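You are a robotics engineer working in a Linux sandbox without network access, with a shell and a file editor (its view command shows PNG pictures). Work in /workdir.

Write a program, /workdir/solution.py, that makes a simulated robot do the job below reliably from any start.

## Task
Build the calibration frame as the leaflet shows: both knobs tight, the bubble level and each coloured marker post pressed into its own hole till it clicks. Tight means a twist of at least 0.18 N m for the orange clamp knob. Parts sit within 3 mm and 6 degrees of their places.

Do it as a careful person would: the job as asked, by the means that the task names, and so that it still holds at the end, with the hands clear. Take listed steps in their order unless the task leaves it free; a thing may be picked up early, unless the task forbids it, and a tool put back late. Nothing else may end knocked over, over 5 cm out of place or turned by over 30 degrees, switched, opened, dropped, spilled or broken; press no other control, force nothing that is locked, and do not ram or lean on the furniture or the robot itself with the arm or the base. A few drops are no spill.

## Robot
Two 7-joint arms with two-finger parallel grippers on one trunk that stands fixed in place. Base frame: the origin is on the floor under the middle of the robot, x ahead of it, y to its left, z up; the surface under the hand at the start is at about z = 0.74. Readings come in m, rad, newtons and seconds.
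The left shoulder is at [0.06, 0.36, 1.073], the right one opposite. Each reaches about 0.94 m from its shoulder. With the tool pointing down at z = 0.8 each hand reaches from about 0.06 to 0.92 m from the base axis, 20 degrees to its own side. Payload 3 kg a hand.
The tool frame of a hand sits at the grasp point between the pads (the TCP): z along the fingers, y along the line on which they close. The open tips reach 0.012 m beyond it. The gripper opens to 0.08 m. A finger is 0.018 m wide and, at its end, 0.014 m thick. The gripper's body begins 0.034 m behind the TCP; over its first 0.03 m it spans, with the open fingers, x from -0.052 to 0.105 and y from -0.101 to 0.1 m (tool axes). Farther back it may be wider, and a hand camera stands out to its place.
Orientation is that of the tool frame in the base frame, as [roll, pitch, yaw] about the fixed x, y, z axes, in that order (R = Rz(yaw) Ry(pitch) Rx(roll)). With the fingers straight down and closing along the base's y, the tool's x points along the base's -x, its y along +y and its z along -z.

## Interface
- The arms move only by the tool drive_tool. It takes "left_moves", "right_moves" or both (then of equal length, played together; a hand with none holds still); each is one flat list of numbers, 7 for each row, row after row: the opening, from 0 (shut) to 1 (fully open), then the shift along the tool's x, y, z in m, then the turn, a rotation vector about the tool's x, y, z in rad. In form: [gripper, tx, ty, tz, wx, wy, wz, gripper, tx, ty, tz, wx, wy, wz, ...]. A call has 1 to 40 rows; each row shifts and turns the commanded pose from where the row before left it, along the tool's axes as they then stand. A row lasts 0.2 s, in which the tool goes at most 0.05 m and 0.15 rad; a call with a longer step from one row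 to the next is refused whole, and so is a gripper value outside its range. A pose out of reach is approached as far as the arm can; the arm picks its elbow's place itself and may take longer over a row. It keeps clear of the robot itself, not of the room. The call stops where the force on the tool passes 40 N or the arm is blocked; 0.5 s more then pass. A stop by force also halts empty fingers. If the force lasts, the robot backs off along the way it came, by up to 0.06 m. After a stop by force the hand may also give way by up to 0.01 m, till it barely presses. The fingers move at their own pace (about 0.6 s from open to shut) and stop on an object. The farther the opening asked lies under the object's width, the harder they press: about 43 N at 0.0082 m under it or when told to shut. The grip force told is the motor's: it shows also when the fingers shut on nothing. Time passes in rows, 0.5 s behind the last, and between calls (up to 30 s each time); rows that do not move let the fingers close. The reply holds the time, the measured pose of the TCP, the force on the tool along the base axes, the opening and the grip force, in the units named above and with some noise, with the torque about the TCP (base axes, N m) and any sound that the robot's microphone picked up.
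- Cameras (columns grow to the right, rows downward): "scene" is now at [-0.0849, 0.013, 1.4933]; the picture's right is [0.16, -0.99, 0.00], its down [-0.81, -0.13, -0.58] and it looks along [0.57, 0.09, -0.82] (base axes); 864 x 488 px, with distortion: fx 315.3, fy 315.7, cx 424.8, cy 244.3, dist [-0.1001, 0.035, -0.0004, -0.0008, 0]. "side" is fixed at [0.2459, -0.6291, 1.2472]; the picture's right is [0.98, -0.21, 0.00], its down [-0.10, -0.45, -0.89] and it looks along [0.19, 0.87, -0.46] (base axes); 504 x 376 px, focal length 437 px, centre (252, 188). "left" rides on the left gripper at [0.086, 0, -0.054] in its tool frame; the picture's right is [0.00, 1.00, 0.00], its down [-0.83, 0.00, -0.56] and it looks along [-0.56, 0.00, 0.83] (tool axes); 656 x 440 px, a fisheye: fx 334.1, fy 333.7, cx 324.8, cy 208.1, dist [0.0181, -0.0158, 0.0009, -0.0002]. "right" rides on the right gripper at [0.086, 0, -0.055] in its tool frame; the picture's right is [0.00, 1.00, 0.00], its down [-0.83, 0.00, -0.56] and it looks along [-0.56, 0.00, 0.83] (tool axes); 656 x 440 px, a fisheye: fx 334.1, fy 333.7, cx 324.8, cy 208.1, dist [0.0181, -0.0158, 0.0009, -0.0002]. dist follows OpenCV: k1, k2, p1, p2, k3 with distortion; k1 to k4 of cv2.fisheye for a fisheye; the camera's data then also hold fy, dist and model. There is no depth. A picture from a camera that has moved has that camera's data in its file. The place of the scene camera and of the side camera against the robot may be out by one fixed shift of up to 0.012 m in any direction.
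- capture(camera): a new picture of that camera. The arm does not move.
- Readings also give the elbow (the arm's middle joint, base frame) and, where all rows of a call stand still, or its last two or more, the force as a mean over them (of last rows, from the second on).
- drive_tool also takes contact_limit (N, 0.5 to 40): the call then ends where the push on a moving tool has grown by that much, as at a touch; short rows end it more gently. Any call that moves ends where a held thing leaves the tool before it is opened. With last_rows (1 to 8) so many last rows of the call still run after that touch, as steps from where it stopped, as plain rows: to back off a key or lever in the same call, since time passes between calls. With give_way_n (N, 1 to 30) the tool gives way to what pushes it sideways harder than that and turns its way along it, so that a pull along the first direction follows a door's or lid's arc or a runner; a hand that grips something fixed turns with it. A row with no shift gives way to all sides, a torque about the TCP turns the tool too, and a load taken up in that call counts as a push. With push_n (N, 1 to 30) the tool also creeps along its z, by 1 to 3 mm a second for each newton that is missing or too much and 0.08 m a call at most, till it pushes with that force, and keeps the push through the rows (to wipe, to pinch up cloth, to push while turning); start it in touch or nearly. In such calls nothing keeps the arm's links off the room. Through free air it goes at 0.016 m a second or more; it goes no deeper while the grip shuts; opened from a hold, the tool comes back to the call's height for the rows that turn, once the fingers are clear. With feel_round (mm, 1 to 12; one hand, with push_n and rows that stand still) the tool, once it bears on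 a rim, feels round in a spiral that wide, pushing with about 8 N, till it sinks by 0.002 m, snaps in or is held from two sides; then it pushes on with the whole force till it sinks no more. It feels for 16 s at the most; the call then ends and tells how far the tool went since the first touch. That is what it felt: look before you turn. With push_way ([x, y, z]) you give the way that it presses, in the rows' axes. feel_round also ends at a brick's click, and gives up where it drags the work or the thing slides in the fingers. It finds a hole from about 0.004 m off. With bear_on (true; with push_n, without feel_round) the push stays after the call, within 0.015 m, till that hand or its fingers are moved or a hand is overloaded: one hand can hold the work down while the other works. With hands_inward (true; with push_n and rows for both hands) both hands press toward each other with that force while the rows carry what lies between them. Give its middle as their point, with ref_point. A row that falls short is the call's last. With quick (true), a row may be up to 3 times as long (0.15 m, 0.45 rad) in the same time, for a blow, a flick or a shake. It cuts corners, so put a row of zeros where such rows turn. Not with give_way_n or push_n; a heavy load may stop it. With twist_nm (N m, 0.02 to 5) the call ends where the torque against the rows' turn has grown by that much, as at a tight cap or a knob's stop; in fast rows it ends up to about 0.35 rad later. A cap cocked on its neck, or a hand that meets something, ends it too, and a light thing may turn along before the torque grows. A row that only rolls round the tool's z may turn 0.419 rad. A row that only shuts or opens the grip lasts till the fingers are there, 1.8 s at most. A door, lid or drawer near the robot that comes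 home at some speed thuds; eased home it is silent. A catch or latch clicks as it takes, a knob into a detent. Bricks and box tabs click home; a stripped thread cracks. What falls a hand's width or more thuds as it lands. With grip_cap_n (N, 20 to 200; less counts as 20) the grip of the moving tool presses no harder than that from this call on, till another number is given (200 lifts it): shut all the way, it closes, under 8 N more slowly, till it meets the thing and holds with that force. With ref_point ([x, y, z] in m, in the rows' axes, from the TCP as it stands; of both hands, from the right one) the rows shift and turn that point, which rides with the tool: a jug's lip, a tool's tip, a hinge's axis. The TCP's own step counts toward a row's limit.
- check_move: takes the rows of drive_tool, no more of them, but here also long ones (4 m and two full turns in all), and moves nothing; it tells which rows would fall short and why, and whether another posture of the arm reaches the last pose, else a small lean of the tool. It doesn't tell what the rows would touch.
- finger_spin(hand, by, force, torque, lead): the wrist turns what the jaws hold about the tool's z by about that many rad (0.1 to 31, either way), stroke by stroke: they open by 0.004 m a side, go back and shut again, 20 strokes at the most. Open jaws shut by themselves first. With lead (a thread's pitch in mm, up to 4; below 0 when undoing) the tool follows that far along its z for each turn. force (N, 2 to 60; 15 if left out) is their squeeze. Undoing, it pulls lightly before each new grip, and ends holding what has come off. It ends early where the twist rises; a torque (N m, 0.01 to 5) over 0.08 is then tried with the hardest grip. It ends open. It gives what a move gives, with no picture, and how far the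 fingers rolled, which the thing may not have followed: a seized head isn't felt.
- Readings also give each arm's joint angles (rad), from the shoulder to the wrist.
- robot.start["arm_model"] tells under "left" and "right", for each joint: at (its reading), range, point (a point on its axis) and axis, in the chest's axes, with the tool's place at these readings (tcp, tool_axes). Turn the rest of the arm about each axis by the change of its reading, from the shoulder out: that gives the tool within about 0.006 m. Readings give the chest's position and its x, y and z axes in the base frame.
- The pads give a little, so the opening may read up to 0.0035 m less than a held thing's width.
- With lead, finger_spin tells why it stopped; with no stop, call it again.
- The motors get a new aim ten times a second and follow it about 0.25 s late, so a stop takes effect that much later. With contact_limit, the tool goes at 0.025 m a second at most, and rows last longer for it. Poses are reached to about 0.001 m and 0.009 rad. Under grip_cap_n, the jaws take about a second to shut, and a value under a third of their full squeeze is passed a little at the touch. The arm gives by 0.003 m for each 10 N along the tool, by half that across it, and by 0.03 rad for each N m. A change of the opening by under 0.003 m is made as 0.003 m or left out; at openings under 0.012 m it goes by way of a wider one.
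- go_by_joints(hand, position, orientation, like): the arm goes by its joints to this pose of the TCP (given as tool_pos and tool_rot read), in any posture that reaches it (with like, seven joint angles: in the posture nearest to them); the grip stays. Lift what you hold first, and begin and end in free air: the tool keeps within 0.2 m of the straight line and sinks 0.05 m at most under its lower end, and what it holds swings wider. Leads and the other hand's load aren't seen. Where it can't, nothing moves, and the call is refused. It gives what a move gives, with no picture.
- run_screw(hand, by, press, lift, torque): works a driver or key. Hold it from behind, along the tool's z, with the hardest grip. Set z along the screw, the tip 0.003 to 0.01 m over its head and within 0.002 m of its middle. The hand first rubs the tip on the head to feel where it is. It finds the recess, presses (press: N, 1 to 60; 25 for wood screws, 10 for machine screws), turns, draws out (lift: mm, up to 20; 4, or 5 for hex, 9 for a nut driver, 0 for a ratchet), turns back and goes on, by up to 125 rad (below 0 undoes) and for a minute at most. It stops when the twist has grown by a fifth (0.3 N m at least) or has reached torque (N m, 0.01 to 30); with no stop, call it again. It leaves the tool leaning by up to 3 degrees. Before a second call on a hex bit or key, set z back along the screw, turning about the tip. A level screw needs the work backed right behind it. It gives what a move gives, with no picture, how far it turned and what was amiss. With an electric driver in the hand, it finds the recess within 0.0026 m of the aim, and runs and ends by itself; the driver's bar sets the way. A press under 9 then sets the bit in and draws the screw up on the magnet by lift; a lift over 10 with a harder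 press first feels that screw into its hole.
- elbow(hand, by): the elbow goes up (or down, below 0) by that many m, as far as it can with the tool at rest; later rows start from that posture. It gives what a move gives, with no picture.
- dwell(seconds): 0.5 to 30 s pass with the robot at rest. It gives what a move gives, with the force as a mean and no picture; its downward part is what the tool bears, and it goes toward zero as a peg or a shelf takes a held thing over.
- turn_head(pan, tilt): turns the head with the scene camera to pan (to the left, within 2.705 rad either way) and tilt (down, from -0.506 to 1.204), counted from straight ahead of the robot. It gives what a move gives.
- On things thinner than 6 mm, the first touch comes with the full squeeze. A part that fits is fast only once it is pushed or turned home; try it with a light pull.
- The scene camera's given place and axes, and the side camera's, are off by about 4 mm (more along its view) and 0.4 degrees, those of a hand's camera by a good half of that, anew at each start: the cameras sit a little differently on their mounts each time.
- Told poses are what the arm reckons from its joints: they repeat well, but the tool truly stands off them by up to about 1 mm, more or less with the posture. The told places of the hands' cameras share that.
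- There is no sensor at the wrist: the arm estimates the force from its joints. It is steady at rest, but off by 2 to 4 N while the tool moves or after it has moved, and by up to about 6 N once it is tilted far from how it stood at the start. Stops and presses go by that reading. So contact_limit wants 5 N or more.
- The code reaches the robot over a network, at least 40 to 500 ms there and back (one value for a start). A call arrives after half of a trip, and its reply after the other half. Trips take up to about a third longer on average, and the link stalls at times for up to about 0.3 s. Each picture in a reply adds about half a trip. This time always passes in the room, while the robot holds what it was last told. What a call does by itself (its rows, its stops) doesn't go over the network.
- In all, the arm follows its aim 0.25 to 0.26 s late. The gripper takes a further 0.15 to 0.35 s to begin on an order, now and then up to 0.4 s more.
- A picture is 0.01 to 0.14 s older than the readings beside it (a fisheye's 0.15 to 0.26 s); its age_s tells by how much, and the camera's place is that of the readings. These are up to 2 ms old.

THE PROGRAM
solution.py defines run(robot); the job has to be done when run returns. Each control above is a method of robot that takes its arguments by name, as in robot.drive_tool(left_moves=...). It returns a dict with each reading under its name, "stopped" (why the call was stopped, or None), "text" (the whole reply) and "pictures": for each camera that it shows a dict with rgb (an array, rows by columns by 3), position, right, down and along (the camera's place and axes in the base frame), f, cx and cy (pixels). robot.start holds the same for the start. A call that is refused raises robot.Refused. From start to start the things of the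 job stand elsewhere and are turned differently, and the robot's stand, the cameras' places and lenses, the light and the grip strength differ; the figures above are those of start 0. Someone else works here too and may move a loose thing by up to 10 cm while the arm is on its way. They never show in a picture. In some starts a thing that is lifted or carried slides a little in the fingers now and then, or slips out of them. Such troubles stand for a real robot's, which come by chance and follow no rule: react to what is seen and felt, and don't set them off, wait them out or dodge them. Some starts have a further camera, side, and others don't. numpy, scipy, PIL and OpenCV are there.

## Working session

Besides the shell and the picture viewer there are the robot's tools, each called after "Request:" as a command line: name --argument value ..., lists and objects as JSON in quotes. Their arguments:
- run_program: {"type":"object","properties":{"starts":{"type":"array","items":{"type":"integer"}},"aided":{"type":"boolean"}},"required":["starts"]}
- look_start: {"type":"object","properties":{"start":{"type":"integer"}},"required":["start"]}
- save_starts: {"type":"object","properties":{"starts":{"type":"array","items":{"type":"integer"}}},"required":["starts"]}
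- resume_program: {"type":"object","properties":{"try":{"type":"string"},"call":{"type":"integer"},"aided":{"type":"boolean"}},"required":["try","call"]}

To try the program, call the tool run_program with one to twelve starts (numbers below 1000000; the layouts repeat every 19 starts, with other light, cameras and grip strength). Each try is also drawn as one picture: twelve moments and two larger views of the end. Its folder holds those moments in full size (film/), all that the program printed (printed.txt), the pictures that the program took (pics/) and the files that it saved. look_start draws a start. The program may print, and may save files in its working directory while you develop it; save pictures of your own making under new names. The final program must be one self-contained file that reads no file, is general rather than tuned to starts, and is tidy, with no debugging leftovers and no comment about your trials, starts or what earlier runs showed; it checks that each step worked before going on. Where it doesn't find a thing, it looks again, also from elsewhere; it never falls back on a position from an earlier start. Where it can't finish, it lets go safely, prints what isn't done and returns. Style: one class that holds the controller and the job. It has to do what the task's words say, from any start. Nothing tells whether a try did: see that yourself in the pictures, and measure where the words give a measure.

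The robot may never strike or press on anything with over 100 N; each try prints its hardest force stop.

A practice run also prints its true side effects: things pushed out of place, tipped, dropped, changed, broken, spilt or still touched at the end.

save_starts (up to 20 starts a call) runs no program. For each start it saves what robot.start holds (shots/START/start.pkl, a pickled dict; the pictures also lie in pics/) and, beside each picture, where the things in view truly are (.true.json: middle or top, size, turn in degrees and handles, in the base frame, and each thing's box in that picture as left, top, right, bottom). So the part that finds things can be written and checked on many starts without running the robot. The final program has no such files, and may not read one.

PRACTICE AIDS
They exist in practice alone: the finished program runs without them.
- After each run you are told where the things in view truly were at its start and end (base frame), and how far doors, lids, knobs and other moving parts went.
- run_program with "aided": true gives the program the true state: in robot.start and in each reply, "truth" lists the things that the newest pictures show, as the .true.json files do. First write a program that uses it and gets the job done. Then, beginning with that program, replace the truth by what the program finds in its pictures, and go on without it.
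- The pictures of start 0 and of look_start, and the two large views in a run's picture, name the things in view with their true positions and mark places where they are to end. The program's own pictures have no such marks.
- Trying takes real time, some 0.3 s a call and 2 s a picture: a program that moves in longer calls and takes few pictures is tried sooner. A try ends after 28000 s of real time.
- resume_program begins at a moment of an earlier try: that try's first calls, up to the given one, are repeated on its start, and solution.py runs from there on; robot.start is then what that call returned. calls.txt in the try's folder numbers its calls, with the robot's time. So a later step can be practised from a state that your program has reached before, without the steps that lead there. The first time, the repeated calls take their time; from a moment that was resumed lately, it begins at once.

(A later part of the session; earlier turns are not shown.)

```bash
cd /workdir; sed -n 1,330p dev/d_robot.py
```

```text
# ---------------------------------------------------------------- the controller and the job

HOVER = 0.05
STILL = np.zeros(6)
STROKE, FIRST_STROKES = STROKE_SPINS * SPINS[1], 8
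LOOSE = WHEEL + 0.008
SETBACKS = 30
VIEWPOINTS = ((0.44, 0.40, 0.28, 0.0), (0.56, 0.25, 0.24, 0.0), (0.58, 0.32, 0.28, -1.5),
              (0.56, 0.05, 0.26, 1.1), (0.42, 0.02, 0.29, 0.0))


def glide(hand, start, goal, stride):
    """Tool poses from start to goal, as straight as the arm's reach allows, turning the way that the wrist can."""
    swing = posture(hand, goal)[2] - posture(hand, start)[2]
    lean, shift = turn_of(inverse(start) @ flat(0, 0, 0, -swing) @ goal), goal[:3, 3] - start[:3, 3]
    count = int(max(norm(shift) / stride, (abs(swing) + norm(lean)) / 0.12)) + 1
    path = np.array([pose(start[:3, 3] + t * shift, (flat(0, 0, 0, t * swing) @ start @ pose(turn=t * lean))[:3, :3])
                     for t in np.linspace(0, 1, count + 1)])
    stretch, outward = posture(hand, path)[0], unit((path[:, :3, 3] - SHOULDERS[hand]) * (1, 1, 0))
    return moved(path, np.minimum(max(stretch[0], stretch[-1], 0.695) - stretch, 0)[:, None] * outward)


def entry_height(name):
    """How far above its seat a part first meets what it is fitted to."""
    if name in ARMS or name in KNOBS:
        return STUD_TOP - (PLATE if name in ARMS else BAR_TOP)
    return PIN if name in POSTS else SOCKET_TOP - PLATE


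class FrameBuilder:
    """Moves the robot and does the job. A setback is raised as a RuntimeError and leads to a fresh look."""

    def __init__(self, robot):
        self.robot, self.reading = robot, robot.start
        self.openings = dict.fromkeys(HANDS, WIDEST)
        self.fixes, self.table_colours = {}, {}
        self.scene = self.load = None
        self.snapped = False
        self.placed, self.tight = set(), []
        self.surveys = 0

    # ------------------------------------------------------------ moving

    def tool(self, hand):
        axes = Rotation.from_euler("xyz", self.reading[f"{hand}_tool_rot"]).as_matrix()
        return pose(self.reading[f"{hand}_tool_pos"], axes)

    def height(self, hand):
        return self.reading[f"{hand}_tool_pos"][2]

    def holds(self, hand, width):
        return max(width - 0.005, 0.0015) < self.reading[f"{hand}_opening"] < width + 0.0025

    def play(self, hand, rows, **options):
        """Plays rows of opening, shift and turn; tells whether they were stopped."""
        for first in range(0, len(rows), 40):
            moves = np.array(rows[first:first + 40]) / (WIDEST, 1, 1, 1, 1, 1, 1)
            self.reading = self.robot.drive_tool(**{f"{hand}_moves": moves.ravel().tolist()}, **options)
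            self.snapped |= any(sound in str(self.reading.get("heard")) for sound in ("snap", "click"))
            load = self.load
            if load and (self.reading[f"{load.hand}_opening"] < max(min(load.grip.width, 0.012) - 0.005, 0.0015)
                         or load.hand == hand and "left the tool" in str(self.reading["stopped"])):
                self.load = None
                raise RuntimeError(f"the {load.name} slipped out of the fingers")
            if self.reading["stopped"]:
                return True
        return False

    def drive(self, hand, steps, **options):
        return self.play(hand, [(self.openings[hand], *step) for step in steps], **options)

    def jaws(self, hand, opening, **options):
        self.openings[hand] = opening
        self.drive(hand, [STILL], **options)

    def nudge(self, hand, shift, stride=0.04, **options):
        """Shifts the commanded pose along the base's axes."""
        count = int(norm(shift) / stride) + 1
        return self.drive(hand, [(*(shift @ self.tool(hand)[:3, :3] / count), 0, 0, 0)] * count, **options)

    def fail(self, hand, tool, reason):
        """Notes a tool pose that did not work, so that the next plan takes another."""
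        if self.scene:
            self.scene.failures.append((hand, tool))
        raise RuntimeError(reason)

    def follow(self, hand, path, **options):
        steps = [(*step[:3, 3], *turn_of(step)) for step in inverse(path[:-1]) @ path[1:]]
        if self.drive(hand, steps, **options):
            self.fail(hand, path[-1], f"the {hand} hand was stopped on its way")

    def move(self, hand, goal, stride=0.04, **options):
        if gap_between(self.tool(hand), goal) > 0.0005:
            self.follow(hand, glide(hand, self.tool(hand), goal, stride), **options)

    def creep(self, hand, goal):
        """Goes slowly among the things, and gives up at a touch."""
        self.move(hand, goal, 0.02, contact_limit=12)

    def settle(self, hand, goal):
        """Goes to a pose close by and corrects what is left over."""
        for _ in range(3):
            self.creep(hand, goal)
        if gap_between(self.tool(hand), goal) > 0.004:
            self.fail(hand, goal, f"the {hand} hand falls short of its aim")

    def travel(self, hand, goal, opening=None, descend=True):
        """Goes to a pose over everything that lies between. A held part is lifted only where it has to be."""
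        start, load, points = self.tool(hand), self.load, hand_cloud(max(self.openings[hand], opening or 0, 0.04))
        loaded = load and load.hand == hand
        if loaded:
            points = np.vstack([points, carry(load.frame, cloud(load.name, 0.01))])
        path = glide(hand, start, goal, 0.02)
        clear = path[:, 2, 3] + intrusion(relief(self.scene, [load and load.name])[1], path, points) + 0.01
        if loaded and norm(start[2, :3] - goal[2, :3]) < 0.1:
            rows_apart = np.abs(np.arange(len(path)) - np.arange(len(path))[:, None])
            heights = (clear - 0.015 * np.maximum(rows_apart - 2, 0)).max(1)
            path[:, 2, 3] = np.maximum(heights, np.minimum(path[:, 2, 3], start[2, 3]))
        else:
            path = glide(hand, *(moved(end, max(clear.max() - end[2, 3], 0) * EZ) for end in (start, goal)), 0.04)
        self.move(hand, path[0], 0.02)
        self.openings[hand] = opening or self.openings[hand]
        self.follow(hand, path)
        if goal[2, 3] > path[-1, 2, 3]:
            self.move(hand, goal, 0.02)
        if descend:
            self.creep(hand, goal)
        if norm((self.tool(hand) - goal)[:2, 3]) > 0.02:
            self.fail(hand, goal, f"the {hand} hand got stuck on its way")

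    def park(self, hand):
        if gap_between(self.tool(hand), PARKED[hand]) > 0.03:
            self.travel(hand, PARKED[hand], WIDEST)
            self.raise_elbow(hand)

    def raise_elbow(self, hand):
        with suppress(self.robot.Refused):
            self.reading = self.robot.elbow(hand=hand, by=0.15)

    def lower(self, hand, height, stride=0.002, up=EZ):
        """Feels its way down to a height; tells how far above it the tool has come to rest."""
        for _ in range(5):
            before = self.height(hand)
            if before - height < 0.0005:
                break
            self.nudge(hand, (height - before) * up / up[2], stride, contact_limit=6)
            if before - self.height(hand) < 0.001:
                break
        return self.height(hand) - height

    def press(self, hand, most):
        """Presses down step by step until a snap is heard or the force is reached, then eases off."""
        resting, start, total = self.reading[f"{hand}_ft_force"][2], self.height(hand), 0.0
        while not self.snapped and total < 0.016 and self.reading[f"{hand}_ft_force"][2] - resting < most:
            total += 0.0015
            if self.nudge(hand, -0.0015 * EZ):
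                return
        self.nudge(hand, (total - (start - self.height(hand))) * EZ, 0.004)

    # ------------------------------------------------------------ looking

    def look(self, hand, table=None):
        self.reading = self.robot.dwell(seconds=0.5)
        picture = self.robot.capture(camera=hand)["pictures"][hand]
        blockers = [(self.tool(seen), (PALM[:2] if seen == hand else PALM + CAMERA)
                     + finger_solids(self.reading[f"{seen}_opening"])) for seen in HANDS]
        return changed(make_view(picture, self.fixes.get(hand, SAME), blockers, table), tool=self.tool(hand))

    def survey(self):
        """Looks over the whole table with both hands, from other places each time."""
        views, old = {hand: [] for hand in HANDS}, self.scene
        for hand in HANDS:
            self.move(hand, moved(self.tool(hand), max(1.1 - self.height(hand), 0) * EZ))
        for hand in HANDS:
            self.move(hand, PARKED[hand])
        for hand in HANDS:
            for x, y, height, yaw in VIEWPOINTS:
                x, yaw = x + (0, 0.05, -0.05)[self.surveys % 3], yaw + (0, 0.4, -0.4)[self.surveys % 3]
                self.move(hand, flat(x, SIDE[hand] * y, TABLE + height, SIDE[hand] * yaw) @ DOWN)
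                views[hand].append(self.look(hand))
            self.move(hand, PARKED[hand])
            self.raise_elbow(hand)
            self.table_colours[hand] = np.median([view.table for view in views[hand]], 0)
        self.surveys += 1
        scene = take_stock(sum(views.values(), []), self.placed)
        landmarks = {name: frame for name, frame in scene.poses.items() if name not in (*LEAFLETS, *POSTS)}
        if not self.fixes and len(landmarks) > 2:
            self.fixes = {hand: calibrate(views[hand], landmarks) for hand in HANDS}
            scene = take_stock(sum(views.values(), []), self.placed)
        self.scene = changed(scene, failures=old.failures if old else [], site=None)
        self.tight = [knob for knob in self.tight if knob in scene.fitted]
        self.update({})

    def update(self, poses):
        """Takes new poses over; what is fitted keeps to its seat."""
        self.scene.poses.update(poses)
        for name in self.scene.fitted:
            if name not in ARMS:
                self.scene.poses[name] = self.scene.poses[base_of(name)] @ seat_of(name)

    def locate(self, hand, name):
        """Finds a loose part where it is expected or nearby, if need be from higher up."""
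        expected, others = self.scene.poses[name], without(self.scene.poses, name)
        near = CELLS[(norm(CELLS - carry(expected, middle_of(name))) < 0.22) & (self.scene.depth.ravel() > 0)]
        for rise in (0, 0.13):
            self.move(hand, moved(self.tool(hand), rise * EZ))
            views = [self.look(hand)]
            score, frame = best_fit(views, name, [expected], others)
            if score < 0.58:
                elsewhere = best_fit(views, name, search(masked(views, others), name, near), others)
                score, frame = elsewhere if elsewhere[0] > score + 0.1 else (score, frame)
            if score > (EXPECTED if gap_between(frame, expected) < 0.004 else FOUND):
                return self.update({name: frame})
        raise RuntimeError(f"the {name} is not where it was")

    def track(self, view, names):
        """Refines where these parts of the frame are, moving them as one."""
        parts = {name: self.scene.poses[name] for name in names}
        best = (0, None)
        for shift in (0 * EZ, *0.006 * spokes(6)):
            if best[0] < 0.6:
                start = {name: moved(frame, shift) for name, frame in parts.items()}
                score, poses = fit([view], start, self.scene.poses, trust=0.3)
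                best = max(best, (score - 15 * norm(shift), poses), key=lambda entry: entry[0])
        if best[0] < 0.37:
            raise RuntimeError("the frame is not where it was")
        self.update(best[1])

    def measure_load(self, views, play=None):
        """Finds the held part in the fingers; tells how far it has moved there, or None if it doesn't show."""
        load, tool = self.load, self.tool(self.load.hand)
        score, frame = find_held(views, load.name, tool, tool @ load.frame, play_of(load.name, tool, play))
        if score < 0.18:
            return None
        self.update({load.name: frame})
        load.frame, before = inverse(tool) @ frame, load.frame
        return gap_between(load.frame, before)

    # ------------------------------------------------------------ taking and putting down

    def close_on(self, hand, tool, grip):
        """Comes down to a grip's tool pose along the pads' faces and shuts the jaws."""
        up = unit(EZ - tool[2, 1] * tool[:3, 1])
        self.settle(hand, moved(tool, HOVER * up))
        if self.lower(hand, tool[2, 3], 0.005, up) > 0.002:
            self.fail(hand, tool, f"the {hand} fingers met something on their way down")
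        self.creep(hand, moved(tool, (self.height(hand) - tool[2, 3]) * EZ))
        self.jaws(hand, 0)
        if not self.holds(hand, grip.width):
            self.fail(hand, tool, f"the {hand} jaws did not shut on the part as planned")

    def take(self, name, plan):
        """Picks a part up for the hand that will place it. False if it has been moved and needs a new plan."""
        if not self.load:
            hand, expected = plan.picker, self.scene.poses[name] @ plan.pick
            self.park(OTHER[hand])
            self.travel(hand, moved(expected, HOVER * EZ), plan.grip.opening)
            self.locate(hand, name)
            tool = self.scene.poses[name] @ plan.pick
            if gap_between(tool, expected) > 0.006:
                return False
            self.close_on(hand, tool, plan.grip)
            self.load = SimpleNamespace(name=name, hand=hand, grip=plan.grip, frame=inverse(plan.pick))
            self.nudge(hand, 0.015 * EZ, 0.005)
        if plan.placer != self.load.hand:
            self.hand_over()
        self.load.frame = self.load.frame @ flat(0, 0, 0, yaw_of(inverse(plan.place @ self.load.frame)))
        return True

    def present(self, taker, hold, opening):
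        """Holds a post out to the other hand until it shows as planned; gives that hand's tool pose on it."""
        load, giver = self.load, self.load.hand
        for _ in range(3):
            meeting = plan_meeting(self.scene, load.name, {giver: inverse(load.frame), taker: hold})
            self.travel(giver, meeting @ inverse(load.frame))
            self.travel(taker, meeting @ hold @ pose(-0.12 * EZ), opening)
            self.settle(taker, meeting @ hold @ pose(-HOVER * EZ))
            views = [self.look(hand, self.table_colours[hand]) for hand in HANDS]
            change = self.measure_load(views, (0.001, 0.002, 0.12))
            if change is None:
                break
            if change < 0.014:
                return self.tool(giver) @ load.frame @ hold
            self.move(taker, self.tool(taker) @ pose(-0.09 * EZ), 0.02)
            self.park(taker)
        raise RuntimeError(f"the {load.name} is not held as it should be")

    def hand_over(self):
        """Passes a post on: one hand has it by the collar, the other from the ball's end."""
        load, giver = self.load, self.load.hand
        taker, grip = OTHER[giver], grips_of(load.name, not load.grip.upright)[0]
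        hold = grip.tools[len(grip.tools) // 2]
        if load.grip.upright:
            load.frame = inverse(load.grip.tools[len(SPINS) // 2])
        try:
            tool = self.present(taker, hold, grip.opening)
            self.settle(taker, tool @ pose(-HOVER * EZ))
            self.settle(taker, tool)
            self.jaws(taker, 0)
            if not self.holds(taker, grip.width):
                self.fail(taker, tool, f"the {taker} hand missed the {load.name}")
            self.load = SimpleNamespace(name=load.name, hand=taker, grip=grip, frame=inverse(hold))
            self.jaws(giver, load.grip.opening)
        finally:
            free = OTHER[self.load.hand] if self.load else taker
            if gap_between(self.tool(free), PARKED[free]) > 0.03:
                self.jaws(free, max(self.openings[free], grip.opening))
                self.move(free, self.tool(free) @ pose(-0.12 * EZ), 0.02)
        self.park(giver)

    def let_go(self, hand, opening):
        self.load = None
        self.jaws(hand, opening)
        self.nudge(hand, HOVER * EZ, 0.015)

    def put_down(self, spot, plan):
        """Sets the held part down on the table and looks where it has come to lie."""
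        load, tool = self.load, spot @ plan.place
        sag = max(TABLE - carry(tool @ load.frame, cloud(load.name))[:, 2].min(), 0)
        self.travel(load.hand, moved(tool, (sag + 0.018) * EZ))
        self.settle(load.hand, moved(tool, (sag + 0.018) * EZ))
        if self.lower(load.hand, tool[2, 3] - 0.0003) > sag + 0.012:
            self.fail(load.hand, tool, f"something lies where the {load.name} was to go")
        self.update({load.name: spot})
        self.let_go(load.hand, load.grip.opening)
        self.locate(load.hand, load.name)

    def picks(self, name):
```

```bash
cd /workdir; sed -n 331,620p dev/d_robot.py; cat dev/trailer.py; cat dev/build.sh; cat dev/m_res.py
```

```text
        load = self.load
        return [(0, load.hand, load.grip, None)] if load else list(picks_of(self.scene, name))

    def set_aside(self, name):
        """Lays a part on a free place. If it can't be taken, it is first drawn out into the open."""
        plan, spot = plan_aside(self.scene, name, self.picks(name), SHAPES[name].rests[0])
        if np.isfinite(plan.cost):
            return self.take(name, plan) and self.put_down(spot, plan)
        if self.load:
            raise RuntimeError(f"there is no room to lay the {name} down")
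        return self.drag(name)

    def lay_anywhere(self):
        """The last resort for a held part: lowers it onto a free place, the way it is held, and lets go."""
        load = self.load
        rest = min([SAME, *SHAPES[load.name].rests], key=lambda rest: (rest @ inverse(load.frame))[2, 2])
        plan, spot = plan_aside(self.scene, load.name, self.picks(load.name), rest)
        if np.isfinite(plan.cost):
            self.park(OTHER[load.hand])
            self.travel(load.hand, moved(spot @ plan.place, HOVER * EZ))
        self.lower(load.hand, TABLE + 0.013, 0.005)
        self.let_go(load.hand, load.grip.opening)

    def drag(self, name):
        cost, hand, tool, shift = plan_drag(self.scene, name)
        if np.isinf(cost):
            raise RuntimeError(f"neither hand can move the {name}")
        expected = self.scene.poses[name]
        self.park(OTHER[hand])
        self.travel(hand, moved(tool, HOVER * EZ), WHEEL + PLAY)
        self.locate(hand, name)
        if norm(carry(self.scene.poses[name] - expected, middle_of(name))) < 0.004:
            self.jaws(hand, 0)
            self.lower(hand, tool[2, 3] - 0.004, 0.005)
            self.nudge(hand, shift, 0.004, push_n=6)
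            self.let_go(hand, 0)
            self.jaws(hand, WHEEL + PLAY)
            self.update({name: moved(expected, shift)})
            self.locate(hand, name)

    def hindrance(self, name):
        """The loose part to lay elsewhere when this one can't be fitted: a neighbour that is to blame, or itself."""
        for part in PARTS:
            if part not in (name, *self.scene.fitted):
                if np.isfinite(plan_fit(changed(self.scene, poses=without(self.scene.poses, part)), name).cost):
                    return part
        return name

    # ------------------------------------------------------------ fitting

    def seat(self, name):
        return self.scene.poses[base_of(name)] @ seat_of(name)

    def aim(self, name, rise=0.0):
        """The tool pose that puts the held part so far above its seat."""
        return moved(self.seat(name) @ inverse(self.load.frame), rise * EZ)

    def bases(self, name):
        return [base_of(name)] if name in POSTS else ["corner"] + [arm for arm in ARMS if arm in self.scene.fitted]

    def sink_by_feel(self, name, hand):
        """Lowers an arm, a knob or the level, feeling round wherever it bears on a rim."""
        floor, slack = (0.004, 0.0035) if name in KNOBS else (0.0, 0.004)
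        self.settle(hand, self.aim(name, entry_height(name) + 0.004))
        for _ in range(4):
            if self.lower(hand, self.aim(name, floor - 0.001)[2, 3]) < slack + 0.001:
                return
            self.drive(hand, [STILL] * 10, push_n=12 if name in ARMS else 8, feel_round=5 if name in ARMS else 4,
                       push_way=(-self.tool(hand)[2, :3]).tolist())
        self.fail(hand, self.aim(name), f"the {name} does not go down onto its seat")

    def sink_by_sight(self, name, hand, view):
        """Brings a post's pin into its hole along the line of sight, on which the picture can't tell its distance."""
        load, eye = self.load, carry(inverse(view.tool), view.eye[:3, 3])
        for attempt in range(10):
            sight = self.aim(name)[:3, :3] @ unit(load.frame[:3, 3] - eye)
            self.settle(hand, moved(self.aim(name, PIN), -0.008 * sight))
            view = self.look(hand)
            score, frame = held_fit([view], name, view.tool @ load.frame, play_of(name, view.tool), carry(view.tool, PAD))
            if score > 0.12:
                load.frame = inverse(view.tool) @ frame
                self.update({name: frame})
            self.track(view, self.bases(name))
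            offset = 0.0004 * np.sqrt(attempt) * spokes(13)[5 * attempt % 13]
            self.settle(hand, moved(self.aim(name, PIN), offset - 0.007 * sight))
            self.nudge(hand, 0.009 * sight, 0.001, contact_limit=6)
            above = self.lower(hand, self.aim(name)[2, 3])
            if above < 0.0045 or self.snapped:
                return
            load.frame = moved(load.frame, (PIN - above) / sight[2] * sight @ self.tool(hand)[:3, :3])
            self.nudge(hand, 0.005 * EZ)
        self.fail(hand, self.aim(name), f"the {name} does not find its hole")

    def fit_held(self, name):
        """Fits the held part, lets go of it and checks it by sight."""
        hand, grip, entry = self.load.hand, self.load.grip, entry_height(name)
        if name in ARMS:
            outside = unit(self.seat(name)[:3, 0] - self.scene.poses["corner"][:3, :2].sum(1))
            self.travel(hand, moved(self.aim(name, entry + 0.03), 0.045 * outside), descend=False)
        else:
            self.travel(hand, self.aim(name, entry + 0.018))
        view = self.look(hand)
        if (self.measure_load([view]) or 0) > 0.02 and name not in POSTS:
            return self.set_aside(name)
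        self.track(view, self.bases(name))
        self.creep(hand, moved(self.aim(name), (self.height(hand) - self.aim(name)[2, 3]) * EZ))
        self.snapped = False
        if name in POSTS:
            self.sink_by_sight(name, hand, view)
        else:
            self.sink_by_feel(name, hand)
        self.update({name: self.seat(name)})
        self.scene.fitted.append(name)
        self.placed.add(name)
        self.load = None
        if name in KNOBS:
            self.nudge(hand, -0.0005 * EZ)
            self.strokes(hand, FIRST_STROKES)
        elif name not in ARMS:
            self.press(hand, 24)
        self.let_go(hand, grip.opening)
        if (name in POSTS or name == "level") and not self.snapped:
            self.press_from_above(name, hand)
        self.confirm(name, hand)

    def press_from_above(self, name, hand):
        """Presses a part that has not clicked yet with the shut fingertips."""
        top = carry(self.seat(name), cloud(name)[:, 2].max() * EZ)
        tool = moved(self.tool(hand), top - carry(self.tool(hand), 0.012 * EZ))
        self.jaws(hand, 0)
        self.settle(hand, moved(tool, 0.008 * EZ))
        self.lower(hand, tool[2, 3])
        self.press(hand, 30)
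        self.nudge(hand, 0.03 * EZ, 0.015)
        self.jaws(hand, 0.05)

    def confirm(self, name, hand):
        view = self.look(hand)
        self.track(view, self.bases(name))
        score, frame = seated_fit([view], name, self.seat(name), self.scene.poses)
        if score < EXPECTED:
            raise RuntimeError(f"the {name} does not show on its seat")
        self.update({name: frame})

    # ------------------------------------------------------------ the knobs

    def strokes(self, hand, count, lean=0.0):
        """Grips a knob, leans on it by so much, turns it, lets go and turns back, so many times."""
        step, push = np.array([0, 0, PITCH / (2 * np.pi), 0, 0, 1]) * STROKE / 3, np.array([0, 0, lean, 0, 0, 0])
        forth = [(0, *STILL), (0, *push)] + [(0, *step)] * 3
        back = [(0, *-push), (LOOSE, *STILL)] + [(LOOSE, *-step)] * 3
        start = self.tool(hand)
        stopped = self.play(hand, (forth + back) * (count - 1) + forth + back[:1], grip_cap_n=34)
        if not (stopped or self.holds(hand, WHEEL)):
            raise RuntimeError("the jaws lost the knob")
        self.jaws(hand, LOOSE, grip_cap_n=200)
        self.move(hand, start)

    def resists(self, hand, tool):
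        """Turns a knob slowly by one stroke; tells whether it stood against that with more than the tight twist."""
        self.jaws(hand, 0)
        stopped = self.drive(hand, [(0, 0, 0, 0, 0, STROKE / 8)] * 8, twist_nm=1.25 * TIGHT)
        self.jaws(hand, LOOSE)
        self.move(hand, tool)
        self.settle(hand, tool)
        return stopped

    def screw_down(self, hand, knob, tool):
        """Runs a knob down its thread, leaning on it so that the corner stays square, until it is tight."""
        self.strokes(hand, int(2 * np.pi * THREAD / PITCH / STROKE) - FIRST_STROKES - 3)
        stops = 0
        for _ in range(8):
            self.settle(hand, tool)
            self.strokes(hand, 5, 0.0035)
            stops += self.resists(hand, tool)
            if stops == 3:
                return
        raise RuntimeError(f"the {knob} does not get tight")

    def tighten(self):
        """One hand holds the frame by its long arm while the other screws both knobs tight."""
        cost, holder, hold, tools = plan_tightening(self.scene)
        if np.isinf(cost):
            raise RuntimeError("the hands can't hold the frame and turn the knobs where it stands")
        turner, grip = OTHER[holder], grips_of("first knob")[0]
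        self.park(turner)
        self.travel(holder, moved(self.scene.poses["long arm"] @ hold, HOVER * EZ), grip.opening)
        self.track(self.look(holder), self.bases("level"))
        self.close_on(holder, self.scene.poses["long arm"] @ hold, grips_of("long arm")[0])
        for knob in [knob for knob in KNOBS if knob not in self.tight]:
            self.travel(turner, moved(self.seat(knob) @ tools[knob], HOVER * EZ), grip.opening)
            self.track(self.look(turner), self.bases(knob))
            tool = moved(self.seat(knob) @ tools[knob], 0.0015 * EZ)
            self.close_on(turner, tool, grip)
            self.screw_down(turner, knob, tool)
            self.tight.append(knob)
            self.let_go(turner, grip.opening)
            self.confirm(knob, turner)
        self.park(turner)
        self.let_go(holder, grip.opening)

    # ------------------------------------------------------------ the job

    def open_points(self):
        fitted = self.scene.fitted if self.scene else []
        return ([f"the {name} is not fitted" for name in PARTS if name not in fitted]
                + [f"the {knob} is not tight" for knob in KNOBS if knob not in self.tight])

    def advance(self):
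        """Does the next thing that the leaflet's order and the state of the table call for."""
        scene = self.scene
        for name in ("corner", *PARTS):
            if name not in scene.poses:
                raise RuntimeError(f"the {name} is not to be seen")
        corner = scene.poses["corner"]
        if scene.site is None:
            scene.site = corner if scene.fitted else plan_site(scene)[1]
            if scene.site is None:
                raise RuntimeError("there is no room to build the frame")
        for name in PARTS:
            if name not in scene.fitted and in_the_way(scene, name, scene.site, 0.011):
                return self.set_aside(name)
        if not scene.fitted and (gap_between(corner, scene.site) > ON_SITE or corner[2, 2] < 0.998):
            plan = plan_carry(scene, "corner", picks_of(scene, "corner"), scene.site)
            if np.isinf(plan.cost):
                raise RuntimeError("neither hand can bring the corner piece to its place")
            return self.take("corner", plan) and self.put_down(scene.site, plan)
        if set(KNOBS) <= set(scene.fitted) and len(self.tight) < len(KNOBS):
            return self.tighten()
        name = next(name for name in PARTS if name not in scene.fitted)
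        plan = plan_fit(scene, name)
        if np.isinf(plan.cost):
            return self.set_aside(self.hindrance(name))
        return self.take(name, plan) and self.fit_held(name)

    def free_hands(self):
        """Lets go of the work, lays a held part down and takes both hands up."""
        for hand in HANDS:
            if not (self.load and self.load.hand == hand):
                self.jaws(hand, max(self.openings[hand], min(self.reading[f"{hand}_opening"] + PLAY, WIDEST), 0.033))
            if self.height(hand) < TABLE + 0.12:
                self.nudge(hand, 0.04 * EZ, 0.01)
        if self.load:
            self.park(OTHER[self.load.hand])
            with suppress(RuntimeError):
                self.set_aside(self.load.name)
        if self.load:
            self.lay_anywhere()

    def run(self):
        surveyed, setbacks = False, 0
        for _ in range(120):
            try:
                if not surveyed:
                    if self.scene:
                        self.free_hands()
                    self.survey()
                    if not self.open_points():
                        return
                    surveyed = True
                self.advance()
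                surveyed = bool(self.open_points())
            except (RuntimeError, self.robot.Refused) as setback:
                print(f"Setback: {setback}.")
                surveyed, setbacks = False, setbacks + 1
                if setbacks > SETBACKS:
                    break
        self.give_up()

    def give_up(self):
        """Sets down whatever is still held, clears the hands and says what is left to do."""
        with suppress(RuntimeError, self.robot.Refused):
            self.free_hands()
            for hand in HANDS:
                self.park(hand)
        print("Not done: " + "; ".join(self.open_points() or ["the last check"]) + ".")


def run(robot):
    FrameBuilder(robot).run()


# ======== development trailer
import sys as _sys, pickle as _pk, time as _tm, traceback as _tb
_L = []
_STOP = globals().get("_STOP", {})
def _say(*a):
    _L.append(" ".join(str(x) for x in a))
def _f(v):
    if isinstance(v, np.ndarray):
        if v.shape == (4, 4): return "<%s y%.0f t%.0f>" % (np.round(v[:3, 3] * 1000, 1).tolist(), np.degrees(yaw_of(v)), np.degrees(np.arccos(min(1, abs(v[2, 2])))))
        return str(np.round(v, 4).tolist())
    if isinstance(v, (float, np.floating)): return "%.4f" % v
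    if isinstance(v, Plan): return "plan(%.1f %s %s w%s)" % (v.cost, v.picker, v.placer, v.grip.width)
    if isinstance(v, (str, int, bool, type(None), np.bool_)): return str(v)
    return "."
_depth = [0]; _calls = [0]; _pics = []; _events = []
def _wrap(name, enter):
    old = getattr(FrameBuilder, name)
    def new(self, *a, **k):
        head = " " * _depth[0] + name + "(" + ",".join(_f(x) for x in a) + ")"
        if enter: _say("%d %.0fs" % (_calls[0], self.reading["time"]), head)
        _depth[0] += 1
        try: r = old(self, *a, **k)
        finally: _depth[0] -= 1
        if not enter:
            h = a[0] if a and isinstance(a[0], str) and a[0] in HANDS else None
            x = "" if not h else " z=%.1f F=%s o=%.1f g=%s" % (1000 * (self.height(h) - TABLE), self.reading[h + "_ft_force"], 1000 * self.reading[h + "_opening"], self.reading[h + "_finger_force"])
            if name == "resists":
                if _L[-1].startswith("  tw"): _L[-1] += " %d" % r
                else: _say("  tw %d" % r)
            else: _say("%d" % _calls[0], head, "->", _f(r), x)
        return r
    setattr(FrameBuilder, name, new)
for _n in "survey take hand_over put_down set_aside drag lay_anywhere fit_held press_from_above confirm tighten free_hands give_up".split(): _wrap(_n, True)
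for _n in "lower press measure_load resists close_on".split(): _wrap(_n, False)
_fit = fit; _quiet = [False]
_fh = find_held
def find_held(views, name, tool, expected, play):
    r = _fh(views, name, tool, expected, play); d = inverse(tool) @ r[1] @ inverse(expected) @ tool
    _say("      held p%d" % views[0].number, name, "%.2f" % r[0], np.round((carry(d, PAD) - PAD) * 1000, 1).tolist(), np.round(np.degrees(turn_of(d)), 1).tolist())
    _events.append(([v.number for v in views], {name: expected}, {}, (), dict(centre=carry(tool, PAD), tool=tool, play=play), (r[0], {name: r[1]})))
    return r
_hf = held_fit
def held_fit(views, name, start, slack, centre):
    r = _hf(views, name, start, slack, centre)
    if _sys._getframe(1).f_code.co_name == "sink_by_sight":
        tool = views[0].tool; tr = [x for x in _truth[0] or [] if name.split()[0] in x["name"] and "post" in x["name"]]
        _say("      pin p%d" % views[0].number, name, "%.2f" % r[0], np.round((inverse(tool) @ r[1] - inverse(tool) @ start)[:3, 3] * 1000, 1).tolist(), "at", np.round((inverse(tool) @ r[1])[:3, 3] * 1000, 1).tolist(), "tilt %.1f" % np.degrees(np.arccos(r[1][2, 2])), tr and tr[0]["tilt"])
        _events.append(([v.number for v in views], {name: start}, {}, (), dict(centre=centre, tool=tool), (r[0], {name: r[1]})))
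    return r
def fit(views, parts, others, *a, **k):
    r = _fit(views, parts, others, *a, **k)
    if len(views) <= 2:
        n = list(parts)[0]; d = (carry(r[1][n], middle_of(n)) - carry(parts[n], middle_of(n))) * 1000
        _say("      fit p%d" % views[0].number, "+".join(x[:6] for x in parts), "%.2f" % r[0], np.round(d, 1).tolist(), np.round(np.degrees(turn_of(r[1][n] @ inverse(parts[n]))), 1).tolist())
        _events.append(([v.number for v in views], parts, dict(others), a, k, r))
    return r
_mv = make_view
def make_view(picture, fix, blockers, table=None):
    v = _mv(picture, fix, blockers, table); v.number = len(_pics)
    _pics.append((picture, fix, [(t, [tuple(x) for x in s]) for t, s in blockers], table, _truth[0]))
    return v
_truth = [None]; _states = []
SETBACKS = 10
class _Robot:
    def __init__(s, r): s.r = r; s.start = r.start; s.Refused = r.Refused
    def __getattr__(s, name):
        def call(**k):
            _calls[0] += 1
            r = getattr(s.r, name)(**k)
            if r.get("truth"): _truth[0] = r["truth"]
            if name != "capture": _states.append((_calls[0], name, k, {a: b for a, b in r.items() if a not in ("pictures", "truth")}))
            ex = [l.split("; the commanded")[0] for l in r["text"].split("\n") if not l.startswith(("time", "left", "right", "chest", "head", "stops so")) and "changed by as much" not in l and not ("twist_nm" in k and "stopped" in l and ("twist" in l or "torque" in l))]
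            if name != "capture" and ex: _say("   !", _calls[0], ex)
            return r
        return call
_print = print
def print(*a):
    _print(*[str(x)[:110] if str(x).startswith("Not done") else x for x in a]); _say("#####", _calls[0], *a)
def run(robot):
    b = FrameBuilder(_Robot(robot)); t = _tm.time()
    try:
        globals().get("_main", lambda b: b.run())(b)
    except Exception:
        print(_tb.format_exc()[-900:])
    finally:
        _print("calls", _calls[0], "pics", len(_pics), "sim %.0f real %.0f cpu %.0f" % (b.reading["time"], _tm.time() - t, _tm.process_time()), "asides", sum("set_aside" in l for l in _L))
        open("log.txt", "w").write("\n".join(_L) + "\n")
        _pk.dump(_states, open("states.pkl", "wb"))
        _pk.dump((_pics, _events, b.scene and vars(b.scene), b.fixes, b.table_colours), open("data.pkl", "wb"))
#!/bin/bash
cd /workdir
cat dev/a_model.py dev/b_vision.py dev/c_plan.py dev/d_robot.py > solution.py
if [ "$1" != final ]; then cat dev/trailer.py >> solution.py; [ -n "$1" ] && cat "$1" >> solution.py; fi
python -c "import solution" && wc -l solution.py
def _main(b):
    t = b.reading["time"]
    placed, goal = (0, "long arm") if t < 200 else (1, "short arm") if t < 400 else (3, "second knob") if t < 700 else (4, "level")
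    b.placed = set(PARTS[:placed]); b.tight = list(KNOBS) * (placed > 3)
    for h in HANDS: b.jaws(h, 0.05)
    old = b.advance
    def advance():
        if goal in b.scene.fitted: raise KeyError("done")
        old()
    b.advance = advance
    try: b.run()
    except KeyError as e: _print(e)
```

```bash
cd /workdir; sed -n 150,330p runs/041_start101/log.txt | cut -c1-210
```

```text
586 1149s  confirm(green post,left)
      fit p65 short  0.77 [-0.1, -0.1, 0.0] [0.0, -0.0, 0.1]
      fit p65 green  0.01 [-3.2, 1.8, -0.0] [-0.0, 0.0, -0.0]
##### 588 Setback: the green post does not show on its seat.
588 1150s free_hands()
591 1154s survey()
628 1214s set_aside(green post)
628 1214s  take(green post,plan(3.4 left left w0.019))
      fit p76 green  0.51 [-1.5, -0.5, -0.0] [-0.0, -0.0, 0.2]
      fit p76 green  0.51 [7.2, -0.6, -0.1] [-0.0, -0.0, -4.0]
      fit p76 green  0.52 [3.0, -0.9, -0.0] [-0.0, -0.0, 13.1]
      fit p76 green  0.28 [3.2, -1.0, -0.0] [-0.0, -0.0, 15.5]
637    lower(left,0.7557,0.0050,[-0.0, 0.0002, 1.0]) -> -0.0005  z=15.2 F=[0.3, 0.9, -0.5] o=32.8 g=0.0
639   close_on(left,<[678.2, 141.0, 755.7] y10 t15>,.) -> None  z=15.2 F=[0.6, -0.1, 0.5] o=17.4 g=34.0
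640 1248s  put_down(<[740.0, -40.0, 746.8] y90 t87>,plan(3.4 left left w0.019))
647   lower(left,0.7551) -> -0.0001  z=15.0 F=[-0.2, 1.3, 1.1] o=17.4 g=34.1
      fit p77 green  0.66 [-0.6, 0.4, -0.0] [0.0, -0.0, -1.2]
651 1263s take(green post,plan(0.8 right left w0.0146))
      fit p78 green  0.81 [-1.9, -0.1, -0.1] [-0.0, 0.0, 0.3]
663   lower(right,0.7534,0.0050,[-0.0, 0.0, 1.0]) -> -0.0004  z=13.0 F=[1.7, 0.4, -1.2] o=29.0 g=0.1
664  close_on(right,<[737.2, -25.2, 753.4] y-91 t0>,.) -> None  z=12.9 F=[1.9, 1.2, -1.8] o=13.9 g=34.3
665 1288s  hand_over()
      held p79 green post 0.57 [-0.9, -0.2, -2.9] [-0.0, 3.2, 0.1]
677   measure_load(.,.) -> 0.0061 
688 1325s fit_held(green post)
      held p81 green post 0.75 [-1.6, -0.3, 7.0] [0.1, -6.0, 0.0]
692  measure_load(.) -> 0.0137 
      fit p81 short  0.78 [0.0, -0.6, -0.0] [-0.0, 0.0, 0.0]
      pin p82 green post 0.78 [-0.0, 0.2, -0.5] at [-6.7, -0.2, 58.2] tilt 0.3 []
      fit p82 short  0.76 [0.3, 0.1, 0.0] [0.0, -0.0, -0.0]
703  lower(left,0.8152) -> 0.0027  z=77.9 F=[-0.2, 0.7, -0.1] o=17.3 g=33.6
713  press(left,24) -> None  z=77.3 F=[1.2, 0.8, 3.2] o=17.2 g=34.2
715 1354s  press_from_above(green post,left)
719   lower(left,0.8266) -> -0.0004  z=86.2 F=[-0.5, 1.0, 0.6] o=0.0 g=24.7
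731   press(left,30) -> None  z=70.0 F=[0.2, 1.0, 0.9] o=0.0 g=24.9
733 1372s  confirm(green post,left)
      fit p83 short  0.77 [0.0, -0.2, 0.0] [0.0, -0.0, 0.0]
      fit p83 green  0.02 [-5.8, 4.6, -0.0] [-0.0, 0.0, 0.0]
##### 735 Setback: the green post does not show on its seat.
735 1374s free_hands()
738 1377s survey()
775 1440s set_aside(green post)
775 1440s  take(green post,plan(4.9 right right w0.019))
      fit p94 green  0.79 [0.3, -1.6, -0.0] [-0.0, -0.0, 0.1]
783    lower(right,0.7535,0.0050,[0.0001, 0.0003, 1.0]) -> -0.0006  z=12.9 F=[1.7, 0.0, -0.2] o=33.3 g=0.1
784   close_on(right,<[630.6, 57.2, 753.5] y-15 t0>,.) -> None  z=12.8 F=[1.6, 0.3, 0.0] o=17.4 g=34.0
785 1476s  put_down(<[720.0, -60.0, 746.8] y-45 t87>,plan(4.9 right right w0.019))
793   lower(right,0.7532) -> -0.0002  z=13.0 F=[3.0, 0.0, -1.3] o=17.4 g=33.6
      fit p95 green  0.79 [-0.6, 0.5, -0.0] [-0.0, -0.0, -5.3]
797 1490s take(green post,plan(0.4 right left w0.0146))
      fit p96 green  0.77 [0.4, 0.7, -0.1] [0.0, 0.0, -0.2]
805   lower(right,0.7534,0.0050,[0.0, 0.0, 1.0]) -> -0.0008  z=12.6 F=[1.4, -1.9, 0.2] o=28.4 g=0.0
807  close_on(right,<[731.3, -67.9, 753.4] y130 t0>,.) -> None  z=12.5 F=[1.2, -1.5, -1.2] o=13.9 g=34.2
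808 1508s  hand_over()
      held p97 green post 0.60 [-1.2, 0.2, -1.5] [0.0, 2.1, -0.0]
820   measure_load(.,.) -> 0.0037 
833 1552s fit_held(green post)
      held p99 green post 0.73 [-1.4, -0.0, 7.3] [-0.0, -5.9, -0.0]
837  measure_load(.) -> 0.0136 
      fit p99 short  0.78 [0.5, -0.9, 0.0] [-0.0, -0.0, 0.1]
      pin p100 green post 0.66 [-0.5, -0.0, -0.3] at [-6.9, -0.0, 58.7] tilt 0.5 []
      fit p100 short  0.77 [0.3, -0.1, 0.0] [-0.0, -0.0, 0.0]
849  lower(left,0.8155) -> 0.0036  z=79.1 F=[-1.0, 1.4, 0.2] o=17.4 g=34.3
860  press(left,24) -> None  z=78.2 F=[1.9, 1.0, 3.7] o=17.3 g=33.5
862 1582s  press_from_above(green post,left)
865   lower(left,0.8263) -> -0.0002  z=86.1 F=[0.3, -0.5, 1.2] o=0.0 g=24.5
877   press(left,30) -> None  z=69.5 F=[0.5, 1.1, 0.4] o=0.0 g=24.1
879 1600s  confirm(green post,left)
      fit p101 short  0.77 [-0.0, 0.2, 0.0] [-0.0, -0.0, 0.1]
      fit p101 green  0.01 [-6.3, 5.5, -0.0] [-0.0, 0.0, -0.0]
##### 881 Setback: the green post does not show on its seat.
881 1601s free_hands()
884 1605s survey()
921 1665s take(green post,plan(1.3 right left w0.0146))
      fit p112 green  0.78 [0.5, 0.7, -0.1] [0.0, 0.0, -0.6]
929   lower(right,0.7537,0.0050,[-0.0, -0.0, 1.0]) -> -0.0004  z=13.3 F=[-2.2, 0.1, -1.9] o=28.4 g=0.1
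931  close_on(right,<[641.1, 124.6, 753.7] y170 t0>,.) -> None  z=13.2 F=[-1.3, 0.5, -0.5] o=13.6 g=34.1
932 1696s  hand_over()
      held p113 green post 0.63 [0.6, 0.4, -2.5] [-0.0, 2.1, 0.0]
944   measure_load(.,.) -> 0.0045 
957 1738s fit_held(green post)
      held p115 green post 0.68 [-1.5, -0.1, 7.3] [0.0, -6.2, 0.0]
961  measure_load(.) -> 0.0141 
      fit p115 short  0.78 [-0.1, -0.6, 0.0] [-0.0, 0.0, 0.1]
      pin p116 green post 0.86 [-1.1, 0.2, -0.1] at [-7.9, 0.1, 58.9] tilt 0.9 []
      fit p116 short  0.76 [0.1, 0.2, -0.0] [-0.0, 0.0, -0.0]
973  lower(left,0.8159) -> 0.0024  z=78.3 F=[0.1, 1.0, 0.7] o=17.4 g=33.6
984  press(left,24) -> None  z=77.4 F=[0.6, 1.9, 1.7] o=17.3 g=34.8
986 1768s  press_from_above(green post,left)
989   lower(left,0.8264) -> 0.0003  z=86.7 F=[-0.7, 0.6, 0.7] o=0.0 g=24.6
1001   press(left,30) -> None  z=70.3 F=[-0.5, 1.5, 0.0] o=0.0 g=24.7
1003 1786s  confirm(green post,left)
      fit p117 short  0.77 [0.0, 0.1, -0.0] [-0.0, -0.0, 0.1]
      fit p117 green  0.03 [-2.6, 3.8, -0.0] [-0.0, 0.0, -0.0]
##### 1005 Setback: the green post does not show on its seat.
1005 1787s free_hands()
1008 1791s survey()
1045 1852s take(green post,plan(2.8 right left w0.0146))
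      fit p128 green  0.81 [-1.3, -0.4, -0.1] [-0.0, 0.0, 0.2]
1053   lower(right,0.7537,0.0050,[-0.0, 0.0, 1.0]) -> 0.0003  z=14.0 F=[1.9, 0.8, -0.9] o=28.6 g=0.1
1055  close_on(right,<[634.6, 133.7, 753.7] y-165 t0>,.) -> None  z=14.1 F=[1.1, 0.0, -2.3] o=14.1 g=34.0
1056 1886s  hand_over()
      held p129 green post 0.66 [-1.0, 0.3, -0.5] [-0.0, 1.0, -0.0]
1066   measure_load(.,.) -> 0.0019 
1079 1925s fit_held(green post)
      held p131 green post 0.72 [-1.6, -0.1, 7.4] [-0.0, -7.6, -0.0]
1083  measure_load(.) -> 0.0160 
      fit p131 short  0.78 [0.4, -1.0, 0.0] [0.0, -0.0, 0.1]
      pin p132 green post 0.94 [-1.4, 0.3, -0.5] at [-9.4, 0.2, 58.5] tilt 1.2 []
      fit p132 short  0.76 [0.2, 0.1, 0.0] [0.0, -0.0, 0.0]
1095  lower(left,0.8158) -> 0.0015  z=77.3 F=[0.4, -0.6, 8.8] o=17.3 g=34.1
1107  press(left,24) -> None  z=76.1 F=[3.2, -2.3, 10.6] o=17.2 g=33.8
1109 1957s  press_from_above(green post,left)
1112   lower(left,0.8264) -> 0.0001  z=86.5 F=[0.6, 1.0, 1.1] o=0.0 g=24.8
1124   press(left,30) -> None  z=70.3 F=[0.2, 0.1, 0.0] o=0.0 g=25.4
1126 1975s  confirm(green post,left)
      fit p133 short  0.77 [-0.1, 0.2, 0.0] [-0.0, -0.0, 0.2]
      fit p133 green  0.03 [-2.1, 2.1, -0.0] [0.0, -0.0, 0.0]
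##### 1128 Setback: the green post does not show on its seat.
1128 1976s free_hands()
1131 1980s survey()
1168 2043s take(green post,plan(1.9 right left w0.0146))
      fit p144 green  0.79 [-0.9, -0.9, -0.1] [-0.0, 0.0, 0.8]
1176   lower(right,0.7537,0.0050,[-0.0, 0.0, 1.0]) -> 0.0003  z=14.0 F=[0.9, -1.7, -0.3] o=29.0 g=0.1
1178  close_on(right,<[670.2, 117.2, 753.7] y-104 t0>,.) -> None  z=14.2 F=[0.3, -1.0, -2.3] o=14.0 g=34.2
1179 2078s  hand_over()
      held p145 green post 0.46 [-1.0, -0.1, -1.1] [0.0, 1.2, 0.0]
1191   measure_load(.,.) -> 0.0026 
1204 2118s fit_held(green post)
      held p147 green post 0.67 [-0.1, 0.3, 0.2] [-0.2, -2.1, -0.0]
1208  measure_load(.) -> 0.0034 
      fit p147 short  0.78 [0.6, -1.0, 0.0] [0.0, -0.0, 0.1]
      pin p148 green post 0.54 [0.9, -0.1, 0.1] at [-1.0, 0.3, 52.2] tilt 0.7 []
      fit p148 short  0.76 [0.0, 0.1, 0.0] [0.0, -0.0, -0.0]
1219  lower(left,0.8088) -> 0.0001  z=68.9 F=[-0.4, 0.8, 0.6] o=17.3 g=34.2
   ! 1225 ['heard: snap']
1226  press(left,24) -> None  z=66.5 F=[-0.4, 3.3, 0.1] o=17.3 g=34.1
1228 2146s  confirm(green post,left)
      fit p149 short  0.78 [-0.0, -0.1, 0.0] [0.0, -0.0, -0.0]
      fit p149 green  0.53 [-0.5, 0.8, -0.0] [0.0, -0.0, 0.0]
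1230 2148s take(red post,plan(3.1 left left w0.008))
##### 1233 Setback: the left hand got stuck on its way.
1233 2152s free_hands()
1235 2154s survey()
1272 2216s take(red post,plan(3.1 left left w0.008))
      fit p160 red po 0.79 [0.1, -0.2, -0.1] [-0.0, 0.0, -0.0]
1279   lower(left,0.8108,0.0050,[-0.0005, -0.0005, 1.0]) -> -0.0005  z=70.3 F=[-1.5, 2.6, 0.2] o=33.3 g=0.1
1281  close_on(left,<[645.8, -229.3, 810.8] y135 t25>,.) -> None  z=70.7 F=[-1.5, 0.3, 0.7] o=7.2 g=34.1
1282 2258s fit_held(red post)
      held p161 red post 0.37 [-0.8, 0.3, -0.4] [0.0, -0.3, -0.0]
1288  measure_load(.) -> 0.0013 
      fit p161 short  0.76 [-1.1, -0.6, 0.0] [0.0, -0.0, -0.1]
      pin p162 red post 0.37 [0.4, 0.3, 0.5] at [26.0, 0.5, 60.3] tilt 0.2 []
      fit p162 short  0.69 [-0.0, -0.4, 0.0] [0.0, 0.0, 0.0]
1299  lower(left,0.8222) -> 0.0100  z=92.2 F=[-0.7, 0.6, -0.1] o=7.2 g=33.7
      pin p163 red post 0.42 [-0.4, -0.0, 0.1] at [25.3, 0.5, 61.1] tilt 0.2 []
      fit p163 short  0.69 [0.1, 0.1, 0.0] [0.0, 0.0, 0.0]
1310  lower(left,0.8227) -> 0.0096  z=92.3 F=[-0.4, 0.9, -1.2] o=7.2 g=34.0
      pin p164 red post 0.44 [-0.3, 0.1, 0.2] at [24.9, 0.6, 61.5] tilt 0.2 []
      fit p164 short  0.69 [0.3, -0.0, -0.0] [0.0, 0.0, -0.0]
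1321  lower(left,0.8228) -> 0.0095  z=92.3 F=[0.9, 0.8, 0.5] o=7.2 g=33.9
      pin p165 red post 0.52 [-0.0, -0.2, 0.3] at [24.9, 0.4, 61.7] tilt 0.3 []
      fit p165 short  0.70 [-0.3, -0.0, -0.0] [0.0, 0.0, 0.1]
1334  lower(left,0.8230) -> 0.0007  z=83.7 F=[0.4, -0.2, 1.4] o=7.2 g=34.5
   ! 1339 ['heard: snap']
1340  press(left,24) -> None  z=82.3 F=[2.0, -0.8, 3.7] o=7.2 g=33.8
1342 2324s  confirm(red post,left)
      fit p166 short  0.80 [0.5, 0.2, -0.0] [0.0, -0.0, -0.1]
      fit p166 red po 0.22 [-0.7, -0.6, 0.0] [0.0, 0.0, 0.0]
##### 1344 Setback: the red post does not show on its seat.
1344 2325s free_hands()
1346 2328s survey()
1383 2392s take(yellow post,plan(1.1 right left w0.0146))
      fit p177 yellow 0.69 [-0.7, -0.1, -0.0] [0.0, 0.0, 0.8]
1391   lower(right,0.7533,0.0050,[-0.0, -0.0, 1.0]) -> -0.0008  z=12.5 F=[2.7, 1.5, -0.6] o=22.8 g=0.1
1393  close_on(right,<[692.1, -162.3, 753.3] y155 t0>,.) -> None  z=12.7 F=[2.6, 1.6, -0.7] o=13.8 g=34.3
1394 2433s  hand_over()
   ! 1396 ['stopped in row 20 (right hand): the held thing left the tool']
##### 1396 Setback: the yellow post slipped out of the fingers.
1396 2439s free_hands()
1399 2443s survey()
```

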